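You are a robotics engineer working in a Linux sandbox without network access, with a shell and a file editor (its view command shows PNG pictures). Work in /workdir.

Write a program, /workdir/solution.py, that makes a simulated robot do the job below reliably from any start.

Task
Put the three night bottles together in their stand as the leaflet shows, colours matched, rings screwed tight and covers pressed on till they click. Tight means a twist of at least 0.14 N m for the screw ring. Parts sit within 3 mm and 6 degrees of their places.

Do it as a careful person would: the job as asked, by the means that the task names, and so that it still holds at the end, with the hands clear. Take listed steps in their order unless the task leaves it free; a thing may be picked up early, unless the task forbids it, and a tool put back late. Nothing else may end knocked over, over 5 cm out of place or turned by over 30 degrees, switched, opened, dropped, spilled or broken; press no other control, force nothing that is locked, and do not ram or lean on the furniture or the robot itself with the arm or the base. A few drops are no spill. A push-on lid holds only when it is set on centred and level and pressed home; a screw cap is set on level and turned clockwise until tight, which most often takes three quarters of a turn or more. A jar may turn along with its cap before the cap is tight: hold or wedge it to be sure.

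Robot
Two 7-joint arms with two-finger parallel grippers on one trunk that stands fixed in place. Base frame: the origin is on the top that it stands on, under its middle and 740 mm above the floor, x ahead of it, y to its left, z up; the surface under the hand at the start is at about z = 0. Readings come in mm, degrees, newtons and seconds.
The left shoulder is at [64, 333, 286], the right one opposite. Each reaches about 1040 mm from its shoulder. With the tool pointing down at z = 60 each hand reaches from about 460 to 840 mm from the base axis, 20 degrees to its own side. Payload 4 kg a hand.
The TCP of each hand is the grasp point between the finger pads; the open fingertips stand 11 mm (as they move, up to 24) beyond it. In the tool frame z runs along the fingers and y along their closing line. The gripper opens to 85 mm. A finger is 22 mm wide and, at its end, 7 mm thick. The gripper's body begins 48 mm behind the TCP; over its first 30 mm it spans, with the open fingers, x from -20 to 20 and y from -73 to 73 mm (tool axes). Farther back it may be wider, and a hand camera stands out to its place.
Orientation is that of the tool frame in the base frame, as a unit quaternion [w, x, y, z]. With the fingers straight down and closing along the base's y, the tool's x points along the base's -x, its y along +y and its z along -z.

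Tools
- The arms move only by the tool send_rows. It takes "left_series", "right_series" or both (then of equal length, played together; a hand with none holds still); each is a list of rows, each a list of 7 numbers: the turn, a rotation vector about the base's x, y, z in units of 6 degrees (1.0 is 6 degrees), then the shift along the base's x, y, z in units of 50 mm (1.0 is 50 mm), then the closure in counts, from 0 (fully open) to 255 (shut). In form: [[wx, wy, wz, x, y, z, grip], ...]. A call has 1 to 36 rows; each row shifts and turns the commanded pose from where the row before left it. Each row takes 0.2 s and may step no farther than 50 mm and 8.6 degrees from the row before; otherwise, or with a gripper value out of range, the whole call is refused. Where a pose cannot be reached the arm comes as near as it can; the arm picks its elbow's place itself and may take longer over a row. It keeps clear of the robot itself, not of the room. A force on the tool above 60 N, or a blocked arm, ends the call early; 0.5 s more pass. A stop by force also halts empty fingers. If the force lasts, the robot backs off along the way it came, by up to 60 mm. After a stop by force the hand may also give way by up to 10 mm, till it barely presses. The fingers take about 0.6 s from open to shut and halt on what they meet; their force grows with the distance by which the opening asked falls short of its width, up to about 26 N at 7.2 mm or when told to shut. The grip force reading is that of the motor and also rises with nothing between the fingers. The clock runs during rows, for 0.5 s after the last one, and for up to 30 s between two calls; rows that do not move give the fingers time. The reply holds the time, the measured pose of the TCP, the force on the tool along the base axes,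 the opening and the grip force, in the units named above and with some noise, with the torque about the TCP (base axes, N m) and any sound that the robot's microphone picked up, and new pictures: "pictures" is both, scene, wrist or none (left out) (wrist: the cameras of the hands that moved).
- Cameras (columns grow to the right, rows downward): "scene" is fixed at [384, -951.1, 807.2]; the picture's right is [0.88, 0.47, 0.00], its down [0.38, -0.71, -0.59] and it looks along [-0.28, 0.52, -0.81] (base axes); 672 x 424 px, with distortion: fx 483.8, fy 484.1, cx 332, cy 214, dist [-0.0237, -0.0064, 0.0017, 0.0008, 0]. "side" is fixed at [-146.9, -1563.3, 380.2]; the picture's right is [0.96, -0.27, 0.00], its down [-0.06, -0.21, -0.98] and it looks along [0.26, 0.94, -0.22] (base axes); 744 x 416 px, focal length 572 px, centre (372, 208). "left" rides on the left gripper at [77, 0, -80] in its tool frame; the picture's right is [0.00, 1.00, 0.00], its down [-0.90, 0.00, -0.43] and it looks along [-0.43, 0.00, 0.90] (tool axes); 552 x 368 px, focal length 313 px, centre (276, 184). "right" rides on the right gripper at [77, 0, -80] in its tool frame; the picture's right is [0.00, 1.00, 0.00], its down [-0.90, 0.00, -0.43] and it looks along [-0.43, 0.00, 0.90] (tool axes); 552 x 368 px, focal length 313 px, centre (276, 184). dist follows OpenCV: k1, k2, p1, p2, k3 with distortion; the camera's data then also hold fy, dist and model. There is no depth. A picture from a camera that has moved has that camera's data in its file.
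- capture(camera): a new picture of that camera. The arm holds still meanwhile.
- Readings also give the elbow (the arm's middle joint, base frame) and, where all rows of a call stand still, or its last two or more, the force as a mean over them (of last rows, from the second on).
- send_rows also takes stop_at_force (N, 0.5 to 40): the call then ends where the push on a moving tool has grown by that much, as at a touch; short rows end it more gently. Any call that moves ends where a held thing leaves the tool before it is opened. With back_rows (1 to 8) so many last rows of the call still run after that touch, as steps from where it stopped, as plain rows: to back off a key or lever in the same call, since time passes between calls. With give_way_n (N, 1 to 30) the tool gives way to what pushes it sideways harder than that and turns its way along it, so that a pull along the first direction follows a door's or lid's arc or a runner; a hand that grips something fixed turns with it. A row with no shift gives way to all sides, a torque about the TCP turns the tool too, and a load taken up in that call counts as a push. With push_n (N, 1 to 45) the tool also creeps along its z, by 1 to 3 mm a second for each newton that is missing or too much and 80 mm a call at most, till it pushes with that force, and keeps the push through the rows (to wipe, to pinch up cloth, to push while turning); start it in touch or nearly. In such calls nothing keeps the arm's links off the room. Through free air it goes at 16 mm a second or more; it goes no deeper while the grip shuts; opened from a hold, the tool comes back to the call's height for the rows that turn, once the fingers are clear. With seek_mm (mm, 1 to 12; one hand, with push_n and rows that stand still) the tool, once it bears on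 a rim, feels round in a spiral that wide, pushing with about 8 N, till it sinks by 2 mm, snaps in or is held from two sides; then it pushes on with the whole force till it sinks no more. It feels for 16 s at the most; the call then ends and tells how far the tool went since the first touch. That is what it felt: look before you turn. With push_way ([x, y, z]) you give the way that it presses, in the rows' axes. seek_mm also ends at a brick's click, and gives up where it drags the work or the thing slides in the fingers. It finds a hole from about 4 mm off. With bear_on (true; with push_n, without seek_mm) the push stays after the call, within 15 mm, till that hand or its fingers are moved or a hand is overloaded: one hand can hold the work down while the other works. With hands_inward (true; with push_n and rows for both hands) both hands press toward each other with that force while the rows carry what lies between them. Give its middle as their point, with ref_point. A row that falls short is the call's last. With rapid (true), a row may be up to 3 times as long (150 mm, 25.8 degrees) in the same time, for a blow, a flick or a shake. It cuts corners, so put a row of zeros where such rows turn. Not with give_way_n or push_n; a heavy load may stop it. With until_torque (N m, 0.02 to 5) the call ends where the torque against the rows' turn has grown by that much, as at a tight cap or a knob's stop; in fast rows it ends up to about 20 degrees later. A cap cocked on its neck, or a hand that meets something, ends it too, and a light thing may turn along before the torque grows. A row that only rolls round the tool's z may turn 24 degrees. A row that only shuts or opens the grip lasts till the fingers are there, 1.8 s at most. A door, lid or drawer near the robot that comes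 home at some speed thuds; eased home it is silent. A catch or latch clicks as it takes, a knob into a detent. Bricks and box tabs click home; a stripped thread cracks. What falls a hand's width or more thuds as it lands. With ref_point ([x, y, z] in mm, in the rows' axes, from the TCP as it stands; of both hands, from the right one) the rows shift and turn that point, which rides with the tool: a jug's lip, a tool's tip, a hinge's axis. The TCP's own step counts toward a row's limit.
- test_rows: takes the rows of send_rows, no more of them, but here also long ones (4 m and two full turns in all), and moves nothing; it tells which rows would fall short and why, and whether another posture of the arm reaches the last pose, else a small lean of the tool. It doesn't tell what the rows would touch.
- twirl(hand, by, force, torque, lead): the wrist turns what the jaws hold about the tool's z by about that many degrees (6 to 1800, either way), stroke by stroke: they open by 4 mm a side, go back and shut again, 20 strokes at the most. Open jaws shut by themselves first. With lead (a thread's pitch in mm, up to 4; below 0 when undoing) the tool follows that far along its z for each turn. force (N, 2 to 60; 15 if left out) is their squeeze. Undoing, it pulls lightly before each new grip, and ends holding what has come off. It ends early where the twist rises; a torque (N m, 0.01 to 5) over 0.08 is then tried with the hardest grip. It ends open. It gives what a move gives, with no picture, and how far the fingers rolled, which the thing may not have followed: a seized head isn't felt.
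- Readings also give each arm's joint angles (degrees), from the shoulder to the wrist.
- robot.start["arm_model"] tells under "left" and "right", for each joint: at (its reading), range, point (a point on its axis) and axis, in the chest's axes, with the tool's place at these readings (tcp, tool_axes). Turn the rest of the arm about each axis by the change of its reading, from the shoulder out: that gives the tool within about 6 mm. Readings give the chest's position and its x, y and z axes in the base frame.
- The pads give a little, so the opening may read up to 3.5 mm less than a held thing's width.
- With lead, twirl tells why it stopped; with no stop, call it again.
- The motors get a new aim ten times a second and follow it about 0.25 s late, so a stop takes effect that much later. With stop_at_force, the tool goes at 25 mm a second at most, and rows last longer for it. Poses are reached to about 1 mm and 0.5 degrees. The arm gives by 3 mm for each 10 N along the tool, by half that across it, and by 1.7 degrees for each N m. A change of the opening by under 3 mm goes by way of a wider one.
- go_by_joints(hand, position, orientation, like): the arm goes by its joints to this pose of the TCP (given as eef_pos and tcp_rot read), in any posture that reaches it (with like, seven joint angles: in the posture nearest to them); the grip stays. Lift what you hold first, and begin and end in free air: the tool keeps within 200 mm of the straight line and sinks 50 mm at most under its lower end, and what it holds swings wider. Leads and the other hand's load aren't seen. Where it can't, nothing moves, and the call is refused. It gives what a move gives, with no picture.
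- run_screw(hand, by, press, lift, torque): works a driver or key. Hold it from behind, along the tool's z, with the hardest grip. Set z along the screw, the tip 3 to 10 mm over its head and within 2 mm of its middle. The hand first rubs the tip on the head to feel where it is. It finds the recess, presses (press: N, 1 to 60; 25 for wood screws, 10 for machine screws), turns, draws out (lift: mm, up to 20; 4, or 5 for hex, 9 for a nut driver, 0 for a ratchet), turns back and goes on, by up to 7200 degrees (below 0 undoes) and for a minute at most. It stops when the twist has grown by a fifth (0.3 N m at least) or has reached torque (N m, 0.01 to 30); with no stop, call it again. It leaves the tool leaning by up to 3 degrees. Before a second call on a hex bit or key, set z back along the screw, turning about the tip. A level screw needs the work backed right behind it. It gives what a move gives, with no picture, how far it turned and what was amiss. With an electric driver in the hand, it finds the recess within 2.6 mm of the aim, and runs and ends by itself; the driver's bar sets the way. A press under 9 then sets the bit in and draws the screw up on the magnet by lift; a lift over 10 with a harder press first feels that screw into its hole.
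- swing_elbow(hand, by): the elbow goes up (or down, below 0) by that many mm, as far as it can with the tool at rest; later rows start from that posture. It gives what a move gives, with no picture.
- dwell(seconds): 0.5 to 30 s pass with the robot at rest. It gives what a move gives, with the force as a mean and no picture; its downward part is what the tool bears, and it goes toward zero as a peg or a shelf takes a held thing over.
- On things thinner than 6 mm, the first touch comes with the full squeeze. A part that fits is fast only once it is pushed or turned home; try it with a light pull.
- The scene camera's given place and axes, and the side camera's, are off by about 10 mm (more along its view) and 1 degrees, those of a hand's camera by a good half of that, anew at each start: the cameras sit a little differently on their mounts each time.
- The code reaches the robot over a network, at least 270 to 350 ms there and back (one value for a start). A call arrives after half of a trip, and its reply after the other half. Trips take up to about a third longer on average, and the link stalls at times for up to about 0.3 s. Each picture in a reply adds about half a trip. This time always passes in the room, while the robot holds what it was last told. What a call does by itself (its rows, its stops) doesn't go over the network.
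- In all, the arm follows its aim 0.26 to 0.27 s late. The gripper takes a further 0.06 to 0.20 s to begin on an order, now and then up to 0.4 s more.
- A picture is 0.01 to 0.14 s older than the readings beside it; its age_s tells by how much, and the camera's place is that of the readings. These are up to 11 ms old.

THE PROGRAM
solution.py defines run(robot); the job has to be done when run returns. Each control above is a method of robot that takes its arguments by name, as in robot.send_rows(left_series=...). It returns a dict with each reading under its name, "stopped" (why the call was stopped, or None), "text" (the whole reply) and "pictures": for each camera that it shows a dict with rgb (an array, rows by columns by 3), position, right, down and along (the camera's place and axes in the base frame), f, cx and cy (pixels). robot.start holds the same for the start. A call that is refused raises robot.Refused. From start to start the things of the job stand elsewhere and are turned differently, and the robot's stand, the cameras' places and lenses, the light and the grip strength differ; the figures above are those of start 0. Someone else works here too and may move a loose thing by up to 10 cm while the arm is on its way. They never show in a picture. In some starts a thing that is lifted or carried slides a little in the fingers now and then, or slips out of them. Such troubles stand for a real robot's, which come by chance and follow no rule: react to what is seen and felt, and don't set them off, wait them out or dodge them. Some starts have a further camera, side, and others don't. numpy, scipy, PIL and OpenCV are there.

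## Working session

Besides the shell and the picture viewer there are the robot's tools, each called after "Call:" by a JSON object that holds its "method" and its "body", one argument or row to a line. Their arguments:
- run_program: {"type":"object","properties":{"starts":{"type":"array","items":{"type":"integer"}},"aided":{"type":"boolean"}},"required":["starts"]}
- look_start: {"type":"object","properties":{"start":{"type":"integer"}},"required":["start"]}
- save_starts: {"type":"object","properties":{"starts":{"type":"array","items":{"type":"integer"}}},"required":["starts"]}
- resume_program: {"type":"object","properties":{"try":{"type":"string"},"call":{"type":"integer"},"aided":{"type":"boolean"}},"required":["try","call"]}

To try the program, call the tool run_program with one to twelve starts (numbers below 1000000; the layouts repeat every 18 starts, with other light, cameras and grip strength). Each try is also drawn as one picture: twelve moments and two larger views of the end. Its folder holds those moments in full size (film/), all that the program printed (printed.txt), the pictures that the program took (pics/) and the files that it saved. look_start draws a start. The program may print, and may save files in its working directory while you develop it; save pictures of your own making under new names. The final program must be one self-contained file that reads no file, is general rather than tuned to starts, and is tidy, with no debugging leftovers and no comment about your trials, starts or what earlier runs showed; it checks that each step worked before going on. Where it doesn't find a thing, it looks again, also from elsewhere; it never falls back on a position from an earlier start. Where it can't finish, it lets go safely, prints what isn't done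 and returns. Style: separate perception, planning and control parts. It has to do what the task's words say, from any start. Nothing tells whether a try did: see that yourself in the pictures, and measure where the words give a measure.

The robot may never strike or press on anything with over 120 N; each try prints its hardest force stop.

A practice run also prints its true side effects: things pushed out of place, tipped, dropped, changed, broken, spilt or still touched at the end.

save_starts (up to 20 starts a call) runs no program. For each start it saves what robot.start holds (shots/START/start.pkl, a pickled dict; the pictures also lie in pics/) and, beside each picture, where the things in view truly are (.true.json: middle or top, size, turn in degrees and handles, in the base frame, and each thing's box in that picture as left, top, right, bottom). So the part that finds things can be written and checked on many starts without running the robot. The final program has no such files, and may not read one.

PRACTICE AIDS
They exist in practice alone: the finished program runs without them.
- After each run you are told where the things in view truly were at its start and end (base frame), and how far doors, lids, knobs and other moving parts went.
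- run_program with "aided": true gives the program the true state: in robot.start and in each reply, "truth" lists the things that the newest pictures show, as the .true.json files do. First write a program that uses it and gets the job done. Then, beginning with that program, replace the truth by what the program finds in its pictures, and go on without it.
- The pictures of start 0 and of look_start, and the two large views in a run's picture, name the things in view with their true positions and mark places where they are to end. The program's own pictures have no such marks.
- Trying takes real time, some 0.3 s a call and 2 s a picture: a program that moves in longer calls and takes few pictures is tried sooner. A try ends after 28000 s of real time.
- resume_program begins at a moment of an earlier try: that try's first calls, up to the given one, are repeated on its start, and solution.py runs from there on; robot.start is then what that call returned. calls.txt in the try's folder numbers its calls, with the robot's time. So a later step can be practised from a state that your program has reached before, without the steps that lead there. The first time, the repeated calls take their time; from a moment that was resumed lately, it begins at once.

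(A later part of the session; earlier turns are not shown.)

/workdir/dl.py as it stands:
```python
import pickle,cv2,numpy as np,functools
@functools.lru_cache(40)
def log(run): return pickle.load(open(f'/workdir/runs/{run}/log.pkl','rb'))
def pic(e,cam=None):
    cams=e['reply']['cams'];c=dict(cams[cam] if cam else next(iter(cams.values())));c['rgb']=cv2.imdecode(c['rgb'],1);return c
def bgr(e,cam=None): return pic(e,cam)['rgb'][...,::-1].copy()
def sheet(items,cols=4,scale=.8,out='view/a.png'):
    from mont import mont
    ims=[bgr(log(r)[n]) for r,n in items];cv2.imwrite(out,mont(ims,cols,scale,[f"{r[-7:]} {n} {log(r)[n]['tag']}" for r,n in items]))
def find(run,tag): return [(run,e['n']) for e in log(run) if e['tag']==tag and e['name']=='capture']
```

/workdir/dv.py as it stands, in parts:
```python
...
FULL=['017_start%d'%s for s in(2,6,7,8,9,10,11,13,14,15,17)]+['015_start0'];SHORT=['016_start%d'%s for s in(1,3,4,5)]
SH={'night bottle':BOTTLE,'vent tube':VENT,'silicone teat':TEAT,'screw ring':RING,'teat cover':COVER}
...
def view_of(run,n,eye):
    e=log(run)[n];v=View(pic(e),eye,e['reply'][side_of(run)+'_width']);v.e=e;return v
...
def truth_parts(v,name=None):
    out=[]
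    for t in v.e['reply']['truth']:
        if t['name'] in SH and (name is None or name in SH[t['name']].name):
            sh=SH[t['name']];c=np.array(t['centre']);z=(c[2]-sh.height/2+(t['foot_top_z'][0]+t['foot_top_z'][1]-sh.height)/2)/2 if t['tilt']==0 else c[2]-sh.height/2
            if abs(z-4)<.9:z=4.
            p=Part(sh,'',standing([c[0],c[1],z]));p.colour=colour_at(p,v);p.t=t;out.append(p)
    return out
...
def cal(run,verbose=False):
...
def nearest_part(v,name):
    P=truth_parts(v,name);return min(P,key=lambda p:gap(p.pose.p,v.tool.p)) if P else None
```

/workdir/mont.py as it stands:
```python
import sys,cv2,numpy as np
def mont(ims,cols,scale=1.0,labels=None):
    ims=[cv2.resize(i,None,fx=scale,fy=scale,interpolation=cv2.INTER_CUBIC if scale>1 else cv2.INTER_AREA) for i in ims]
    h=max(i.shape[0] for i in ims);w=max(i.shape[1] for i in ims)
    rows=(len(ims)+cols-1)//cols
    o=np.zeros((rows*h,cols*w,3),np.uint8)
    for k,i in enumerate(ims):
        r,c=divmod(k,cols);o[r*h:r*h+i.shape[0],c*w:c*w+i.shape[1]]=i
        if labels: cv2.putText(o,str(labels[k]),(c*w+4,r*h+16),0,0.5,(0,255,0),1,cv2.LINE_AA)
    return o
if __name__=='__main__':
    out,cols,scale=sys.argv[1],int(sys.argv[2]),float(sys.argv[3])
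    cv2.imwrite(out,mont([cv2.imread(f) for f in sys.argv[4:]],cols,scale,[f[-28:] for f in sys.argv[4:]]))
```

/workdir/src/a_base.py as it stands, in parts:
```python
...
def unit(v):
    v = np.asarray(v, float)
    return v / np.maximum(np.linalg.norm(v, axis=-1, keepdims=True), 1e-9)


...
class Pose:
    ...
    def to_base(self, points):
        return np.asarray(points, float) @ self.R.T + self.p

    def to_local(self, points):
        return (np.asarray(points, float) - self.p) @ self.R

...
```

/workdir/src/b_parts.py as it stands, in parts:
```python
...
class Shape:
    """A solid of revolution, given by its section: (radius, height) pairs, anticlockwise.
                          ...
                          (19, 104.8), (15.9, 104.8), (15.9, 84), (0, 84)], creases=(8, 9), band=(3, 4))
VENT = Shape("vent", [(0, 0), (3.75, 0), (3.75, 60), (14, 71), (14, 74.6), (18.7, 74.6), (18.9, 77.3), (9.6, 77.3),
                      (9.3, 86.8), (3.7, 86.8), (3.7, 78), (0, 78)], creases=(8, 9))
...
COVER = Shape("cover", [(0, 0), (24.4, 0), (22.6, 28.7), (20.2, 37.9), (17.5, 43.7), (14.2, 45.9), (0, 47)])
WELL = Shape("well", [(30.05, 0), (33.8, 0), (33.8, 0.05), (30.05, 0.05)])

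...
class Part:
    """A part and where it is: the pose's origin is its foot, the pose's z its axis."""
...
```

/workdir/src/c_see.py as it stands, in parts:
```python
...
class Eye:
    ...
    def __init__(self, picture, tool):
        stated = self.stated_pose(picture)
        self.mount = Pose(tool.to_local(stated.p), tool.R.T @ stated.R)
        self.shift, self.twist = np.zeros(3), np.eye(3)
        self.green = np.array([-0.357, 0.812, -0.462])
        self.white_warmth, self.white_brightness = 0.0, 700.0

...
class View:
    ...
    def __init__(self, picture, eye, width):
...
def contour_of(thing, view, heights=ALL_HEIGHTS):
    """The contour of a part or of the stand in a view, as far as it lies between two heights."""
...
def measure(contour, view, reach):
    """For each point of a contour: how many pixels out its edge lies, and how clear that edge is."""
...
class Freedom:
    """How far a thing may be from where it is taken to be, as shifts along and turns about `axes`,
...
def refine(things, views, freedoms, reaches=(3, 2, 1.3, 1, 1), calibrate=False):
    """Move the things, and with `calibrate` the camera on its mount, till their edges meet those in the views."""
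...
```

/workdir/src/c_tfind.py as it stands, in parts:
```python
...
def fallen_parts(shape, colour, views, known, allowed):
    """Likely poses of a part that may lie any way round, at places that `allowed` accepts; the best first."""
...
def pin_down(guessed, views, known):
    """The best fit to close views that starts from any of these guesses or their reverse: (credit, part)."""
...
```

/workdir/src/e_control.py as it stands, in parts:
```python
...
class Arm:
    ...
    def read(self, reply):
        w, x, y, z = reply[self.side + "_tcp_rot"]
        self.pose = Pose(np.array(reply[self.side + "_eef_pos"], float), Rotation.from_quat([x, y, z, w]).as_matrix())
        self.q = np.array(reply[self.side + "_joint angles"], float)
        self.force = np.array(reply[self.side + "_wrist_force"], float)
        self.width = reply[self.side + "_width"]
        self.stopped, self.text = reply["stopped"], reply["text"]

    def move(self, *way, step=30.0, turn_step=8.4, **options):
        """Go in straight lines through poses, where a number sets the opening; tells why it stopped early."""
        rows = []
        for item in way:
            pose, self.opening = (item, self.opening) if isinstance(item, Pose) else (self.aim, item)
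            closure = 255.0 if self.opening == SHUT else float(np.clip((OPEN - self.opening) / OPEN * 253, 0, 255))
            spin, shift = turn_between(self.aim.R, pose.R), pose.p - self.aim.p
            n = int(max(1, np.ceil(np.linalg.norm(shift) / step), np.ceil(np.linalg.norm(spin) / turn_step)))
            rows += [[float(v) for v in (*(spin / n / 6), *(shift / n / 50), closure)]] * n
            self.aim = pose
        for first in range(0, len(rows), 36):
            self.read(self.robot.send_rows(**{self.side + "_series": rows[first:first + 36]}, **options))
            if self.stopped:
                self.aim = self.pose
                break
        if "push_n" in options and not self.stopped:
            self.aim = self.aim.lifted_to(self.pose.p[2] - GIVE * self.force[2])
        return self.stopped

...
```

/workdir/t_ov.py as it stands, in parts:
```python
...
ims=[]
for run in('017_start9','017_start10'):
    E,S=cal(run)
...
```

View /workdir/view/a.png

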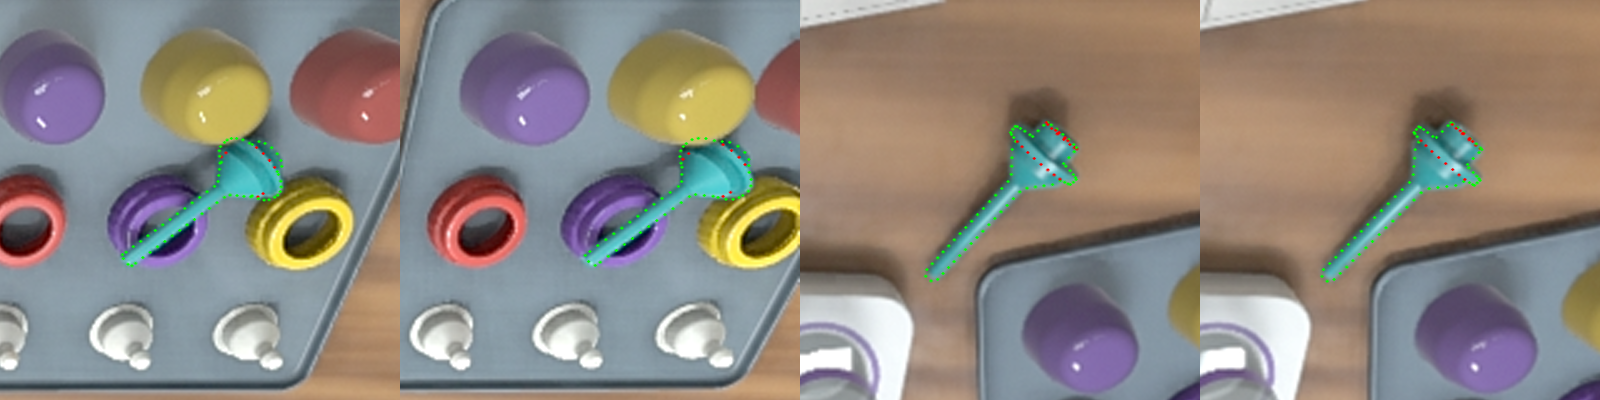

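```bash
cd /workdir && cat > t_tune2.py <<'E'
from dv import *
import sys
name=sys.argv[1];shape={s.name:s for s in(BOTTLE,VENT,TEAT,RING,COVER)}[name]
if name=='teat':shape.__init__(name,[(0,0),(18.2,0),(18.3,2.2),(14.3,2.2),(14.3,8),(14.2,12.5),(13.2,15),(11.3,17.3),(7.5,21),(5.3,23.8),(4.6,26.9),(5.1,30),(5.8,33.2),(4.9,35.8),(2.8,37.6),(0,38)])
if name=='vent':shape.__init__(name,[(0,0),(3.5,0),(3.5,57),(14.5,71),(14.5,74.6),(18.7,74.6),(18.9,77.3),(9.6,77.3),(9.3,86.8),(3.7,86.8),(3.7,78),(0,78)],(8,9))
if name=='cover':shape.__init__(name,[(0,0),(24.4,0),(24,10),(23.3,20),(22.4,30),(20.2,38.5),(17.5,43.7),(14.2,45.9),(7,46.7),(0,47)])
data=[]
for run in FULL[:11]:
    E,S=cal(run)
    for k in(0,2):
        ns=[find(run,name+' '+t) for t in('above','gripped','lifted','hover')]
        if min(map(len,ns))<=k:continue
        na,ng,nl,nh=[n[k][1] for n in ns];v=view_of(run,na,E);p=nearest_part(v,name);h=(85,999) if name=='vent' else ALL_HEIGHTS
        refine([p],[v],[Freedom((3,3,0),heights=h)]);data.append((p,[v],Freedom((1,1,0),heights=h)))
        g=view_of(run,ng,E)
        for n in(nl,nh):
            w=view_of(run,n,E);q=Part(shape,p.colour,Pose(w.tool.to_base(g.tool.to_local(p.pose.p)),w.tool.R@g.tool.R.T))
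            T=[t for t in w.e['reply']['truth'] if SH.get(t['name']) is shape and np.linalg.norm(t['centre']-q.middle)<2.2 and t['tilt']==0]
            if T:
                refine([q],[w],[Freedom((1,1.5,.5),(0,.2,0),w.tool.R)]);data.append((q,[w],Freedom((.05,.5,.05),(0,.02,0),w.tool.R)))
if name=='vent':
    for run in('017_start2','017_start8'):
        E,S=cal(run);V=[view_of(run,n,E) for n in(125,127)];known=[p for v in V for p in truth_parts(v) if p.t['tilt']<5]
        p=pin_down(fallen_parts(VENT,'teal',V,known,lambda p:(p[:,0]<450)&(p[:,0]>-30))[:4],V,known)[1]
        for _ in range(6):data.append((p,V,Freedom((1,1,1),(1,1,0),p.pose.R)))
sec0=shape.section.copy();print(len(data))
for it,reach in enumerate((2.5,2,1.5,1.2,1,1,1)):
    N=len(shape.section);M=2*N;H=np.zeros((M,M));g=np.zeros(M);ss=[];seen=np.zeros(N)
    for p,V,F in data:
        refine([p],V,[F],reaches=(reach,))
        for v in V:
            c=contour_of(p,v,F.heights)
            o,cl=measure(c,v,reach);w=cl/(1+(o/(.6*reach))**2)**2*np.where(c.signs==0,.6,1)
            loc=p.pose.to_local(c.points);rz=np.column_stack([np.hypot(loc[:,0],loc[:,1]),loc[:,2]]);rad=unit(loc*[1,1,0]);pl=c.pulls@p.pose.R
            t=np.clip(np.einsum('ijk,jk->ij',rz[:,None]-shape.section,shape.sides)/np.sum(shape.sides**2,1),0,1)
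            d=np.linalg.norm(rz[:,None]-shape.section-t[...,None]*shape.sides,axis=2);k=d.argmin(1);t=t[np.arange(len(k)),k]
            J=np.zeros((len(c),M));ar=np.arange(len(c));pr=np.sum(rad*pl,1);pz=pl[:,2]
            for kk,tt in((k,1-t),((k+1)%N,t)):
                J[ar,2*kk]+=tt*pr;J[ar,2*kk+1]+=tt*pz;np.add.at(seen,kk,tt*w)
            H+=(J.T*w)@J;g+=J.T@(w*o);ss.append(np.mean(cl*np.exp(-(o/1.2)**4)))
    pri=np.ones(M)*30
    for j,(r,z) in enumerate(sec0):
        if r==0:pri[2*j]=1e7
        if z==0:pri[2*j+1]=1e7
    x=np.linalg.solve(H+np.diag(pri),g-pri*(shape.section-sec0).ravel())
    shape.__init__(name,shape.section+x.reshape(-1,2),shape.creases,shape.band)
    if it in(0,6):print(it,'sup',np.mean(ss).round(3))
print([(float(round(r,1)),float(round(z,1))) for r,z in shape.section]);print(seen.round())
E
export OMP_NUM_THREADS=1 OPENBLAS_NUM_THREADS=1; python3 t_tune2.py vent > view/o1.txt 2>&1 & python3 t_tune2.py teat > view/o2.txt 2>&1; wait; cat view/o1.txt view/o2.txt;  python3 t_tune2.py cover > view/o1.txt 2>&1 & python3 t_tune2.py ring > view/o2.txt 2>&1; wait; cat view/o1.txt view/o2.txt; grep -m3 -A1 "go_b" runs/017_start9/trace.txt | cut -c1-150; grep -A14 -m1 "ring lower" runs/017_start9/trace.txt | cut -c1-260
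```

```text
59
0 sup 0.677
6 sup 0.715
[(-0.0, 0.0), (3.5, 0.0), (3.7, 57.8), (15.3, 70.5), (14.5, 74.6), (18.4, 74.4), (19.0, 77.3), (9.8, 77.3), (9.2, 86.7), (3.7, 86.8), (3.7, 78.0), (0.0, 78.0)]
[   0.  576.  601.  233.    6.  468.  845.   25.  731.  287.    0.    0.]
44
0 sup 0.668
6 sup 0.795
[(0.0, -0.0), (17.9, -0.0), (18.3, 1.9), (14.5, 2.2), (14.5, 8.0), (14.2, 12.6), (13.0, 14.7), (10.9, 17.0), (7.3, 20.8), (5.1, 23.7), (4.6, 26.9), (5.2, 30.0), (5.8, 33.1), (4.6, 35.7), (2.8, 37.6), (-0.0, 38.0)]
[   0.  365.  246.   56.  100.  209.  177.   97.   53.   55.   80.   83.  106.   81.  105.    0.]
47
0 sup 0.621
6 sup 0.651
[(0.0, -0.0), (24.4, -0.0), (24.0, 10.0), (23.7, 20.1), (22.4, 29.8), (19.8, 38.5), (17.5, 43.7), (14.2, 46.0), (7.0, 46.7), (0.0, 47.0)]
[    0.  1519.   166.   187.   238.   212.   576.   584.     0.     0.]
62
0 sup 0.705
6 sup 0.732
[(19.8, -0.0), (24.4, 0.0), (24.7, 10.7), (21.6, 11.5), (21.1, 19.5), (20.2, 20.4), (15.1, 20.4), (15.0, 16.9), (20.0, 17.0)]
[  108.  2167.   424.    70.   781.  1720.  1088.   934.     0.]
3 [10s/8] start go_b  p=[300.0, 330.0, 330.3] F=[0.1, 0.1, 0.9] w=85.4  
4 pic home
5 [16s/14] home go_b  p=[300.2, -330.1, 330.0] F=[0.4, 0.1, 0.1] w=85.1  
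6 pic home
7 [20s/18] home go_b  p=[300.1, 528.9, 330.2] F=[0.0, -0.4, 0.6] w=85.4  
8 [23s/21] home go_b  p=[300.0, -638.4, 330.2] F=[0.0, 0.1, 0.3] w=85.1  
194 [334s/636] ring lower send  p=[170.6, -247.6, 155.9] F=[-0.5, -0.3, 0.2] w=47.9  
195 pic ring near
   # inhand [-0.5 -0.4 -1.1] 0
196 [337s/640] ring near send {'stop_at_force': 4} p=[171.4, -246.6, 132.1] F=[0.1, 0.5, -1.2] w=47.9  
   # rel [ 0.3  0.1 -3. ]
197 [338s/643] ring near send {'push_n': 8} p=[171.4, -246.4, 131.7] F=[0.3, 1.0, 8.4] w=47.9  
   # seated 106.59616994707767
198 [342s/649] screw0 send {'push_n': 8, 'until_torque': 0.35} p=[174.4, -250.6, 130.5] F=[0.3, -0.5, 6.2] w=47.9  
199 pic screwed
   # ring [106.0, 126.0] -143.0 0 -8.93179613083781
200 [346s/656] back send  p=[171.0, -249.2, 143.7] F=[0.4, 0.7, 0.1] w=57.9  
201 [348s/660] back send  p=[171.1, -249.3, 143.8] F=[0.5, 0.2, -0.3] w=41.7  
202 [351s/670] screw1 send {'push_n': 30, 'until_torque': 0.35} p=[172.4, -250.0, 140.6] F=[-1.6, -0.3, 27.7] w=41.7  
203 [355s/675] back send  p=[171.8, -248.0, 143.4] F=[1.0, 0.5, -0.2] w=58.3  
204 [356s/677] back send  p=[170.4, -250.6, 142.3] F=[-0.4, -0.7, 0.3] w=58.3  
```

```bash
cd /workdir && python3 - <<'E'
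s=open('src/b_parts.py').read()
a=s.index('VENT = Shape');b=s.index('WELL = Shape')
s=s[:a]+'''VENT = Shape("vent", [(0, 0), (3.6, 0), (3.6, 57.8), (15.2, 70.5), (15.2, 74.5), (18.5, 74.5), (19, 77.3), (9.7, 77.3),
                      (9.2, 86.8), (3.7, 86.8), (3.7, 78), (0, 78)], creases=(8, 9))
TEAT = Shape("teat", [(0, 0), (17.9, 0), (18.3, 2), (14.5, 2.2), (14.5, 8), (14.2, 12.6), (13, 14.7), (7.3, 20.8),
                      (5.1, 23.7), (4.6, 26.9), (5.2, 30), (5.8, 33.1), (4.7, 35.7), (2.8, 37.6), (0, 38)])
RING = Shape("ring", [(19.9, 0), (24.4, 0), (24.7, 10.8), (21.5, 11.5), (21.1, 19.5), (20.2, 20.4), (15.1, 20.4),
                      (15, 17), (19.9, 17)])
COVER = Shape("cover", [(0, 0), (24.4, 0), (23.6, 20), (22.4, 29.8), (19.9, 38.5), (17.5, 43.7), (14.2, 46), (0, 47)])
'''+s[b:]
open('src/b_parts.py','w').write(s)
from dl import *
for run in('017_start9','017_start10','017_start14','017_start6'):
    for e in log(run):
        if e['tag'].startswith('screw') and e['name']=='send_rows':
            r=e['reply'];print(e['tag'][5:],round(r['right_eef_pos'][2],1),r['right_ft_torque'][2],r['right_wrist_force'][2],'S' if r['stopped'] else '',end=' | ' if not r['stopped'] else '\n')
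    print()
print(r['text'])
print([e['reply']['stopped'] for e in log('017_start2') if e['reply']['stopped']][:40:4])
print([e['reply']['text'] for e in log('017_start2') if 'left the tool' in (e['reply']['stopped'] or '')][0])
E
```

```text
0 130.5 0.04 6.2  | 1 140.6 0.03 27.7  | 2 139.4 0.02 28.8  | 3 138.7 0.04 26.9  | 4 137.7 0.12 29.9  | 5 138.1 0.04 1.7 S
0 131.3 0.03 7.3  | 1 140.7 0.0 30.7  | 2 139.6 0.05 29.7  | 3 138.7 0.02 27.4  | 4 137.6 0.12 29.6  | 5 138.1 -0.03 2.2 S
0 130.0 -0.01 6.8  | 1 140.4 0.03 30.9  | 2 139.5 0.04 29.9  | 3 138.8 0.02 29.0  | 4 137.4 0.17 31.3  | 5 138.2 0.04 4.0 S

0 130.7 0.01 6.8  | 1 141.6 0.02 29.2  | 2 139.7 0.03 30.1  | 3 139.2 0.01 29.5  | 4 137.7 0.16 29.7  | 5 138.2 -0.02 2.2 S
0 130.9 0.02 6.9  | 1 140.9 0.05 30.0  | 2 140.0 -0.03 29.2  | 3 140.2 -0.02 29.2  | 4 139.5 0.13 28.4  | 5 139.5 0.0 0.9 S
0 134.2 0.04 6.4  | 1 142.1 0.0 30.7  | 2 141.5 0.0 31.7  | 3 140.2 0.04 30.4  | 4 140.4 0.01 27.8  | 5 139.6 0.02 31.0  | 6 141.3 0.0 2.3 S

0 130.0 0.06 5.6  | 1 141.2 0.07 29.7  | 2 141.7 0.03 29.5  | 3 140.6 0.03 30.2  | 4 141.4 0.17 29.3  | 5 144.1 0.03 3.0 S
0 130.6 -0.01 8.5  | 1 142.3 0.08 29.6  | 2 141.6 0.04 29.0  | 3 142.7 0.02 29.0  | 4 143.6 0.11 30.5  | 5 148.3 0.03 1.2 S
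0 130.3 0.02 7.4  | 1 142.3 -0.02 28.7  | 2 142.3 0.04 29.2  | 3 143.6 0.06 28.9  | 4 148.7 0.24 28.8  | 5 148.9 0.22 28.0  | 6 148.8 0.18 28.0  | 7 150.3 0.17 29.6  | 8 151.8 0.14 28.9  | 
0 131.2 0.01 6.9  | 1 141.6 0.02 28.5  | 2 140.3 0.02 28.2  | 3 139.8 0.04 28.2  | 4 138.2 0.16 29.1  | 5 139.1 -0.01 1.9 S
0 130.7 0.06 7.7  | 1 141.4 0.02 29.8  | 2 141.0 0.01 29.4  | 3 141.8 0.04 29.9  | 4 142.5 0.1 29.0  | 5 144.3 0.01 3.1 S
0 130.8 0.0 7.5  | 1 142.0 0.04 29.8  | 2 141.3 0.04 28.5  | 3 140.1 0.01 29.3  | 4 139.9 0.12 28.5  | 5 141.2 0.04 2.1 S

time: 558.3
left_eef_pos: [299.8, 527.8, 330.1]
left_tcp_rot: [0.024, 0.939, 0.337, -0.066]
left_wrist_force: [0.1, 0.3, 0.5]
left_ft_torque: [0.01, 0.04, 0.03]
left_width: 85.0
left_grip_force: 0.0
left_joint angles: [-38.4, 6.3, 1.5, 96.0, -0.1, 85.6, 0.4]
left_elbow: [90.8, 364.8, 703.5]
right_eef_pos: [186.1, -405.5, 141.2]
right_tcp_rot: [-0.01, 0.975, -0.023, -0.219]
right_wrist_force: [-0.8, -1.0, 2.1]
right_ft_torque: [-0.01, 0.02, 0.04]
right_width: 41.5
right_grip_force: 37.0
right_joint angles: [-14.8, 15.3, 4.5, 134.1, 6.4, 55.3, 11.8]
right_elbow: [168.4, -360.9, 691.5]
right joints allow a turn about the tool's z of: [280.0, -270.0]
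chest position: [0.1, -0.0, 285.8]
chest axes: [[1.0, 0.0, 0.0], [0.0, 1.0, 0.0], [0.0, 0.0, 1.0]]
stopped in row 3 (right hand): the torque grew by the amount asked; the commanded pose is now the measured one
["stopped in row 13 (right hand): the force on the tool changed by as much as was asked; the commanded pose now lies on the row's line, as far along as the tool got", "stopped in row 8 (right hand): the force on the tool changed by as much as was asked; the commanded pose now lies on the row's line, as far along as the tool got", "stopped in row 9 (right hand): the force on the tool changed by as much as was asked; the commanded pose now lies on the row's line, as far along as the tool got", "stopped in row 9 (right hand): the force on the tool changed by as much as was asked; the commanded pose now lies on the row's line, as far along as the tool got"]
time: 197.1
left_eef_pos: [299.8, 527.8, 330.1]
left_tcp_rot: [0.025, 0.94, 0.335, -0.064]
left_wrist_force: [-0.1, 0.6, 0.1]
left_ft_torque: [-0.02, -0.02, 0.02]
left_width: 85.3
left_grip_force: 0.1
left_joint angles: [-34.0, 6.2, 6.7, 96.2, -0.7, 85.5, 1.5]
left_elbow: [95.2, 361.3, 705.6]
right_eef_pos: [229.9, -419.2, 256.0]
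right_tcp_rot: [-0.053, 0.948, -0.231, -0.211]
right_wrist_force: [0.1, -0.3, -0.5]
right_ft_torque: [0.0, 0.05, 0.01]
right_width: 0.0
right_grip_force: 26.5
right_joint angles: [-29.9, 7.8, -2.1, 114.1, 0.2, 83.2, 0.3]
right_elbow: [105.1, -362.4, 703.7]
chest position: [0.0, 0.0, 285.9]
chest axes: [[1.0, -0.0003, 0.0], [0.0003, 1.0, 0.0], [0.0, 0.0, 1.0]]
heard: thud
stopped (right hand): the held thing left the tool; the commanded pose is now the measured one
```

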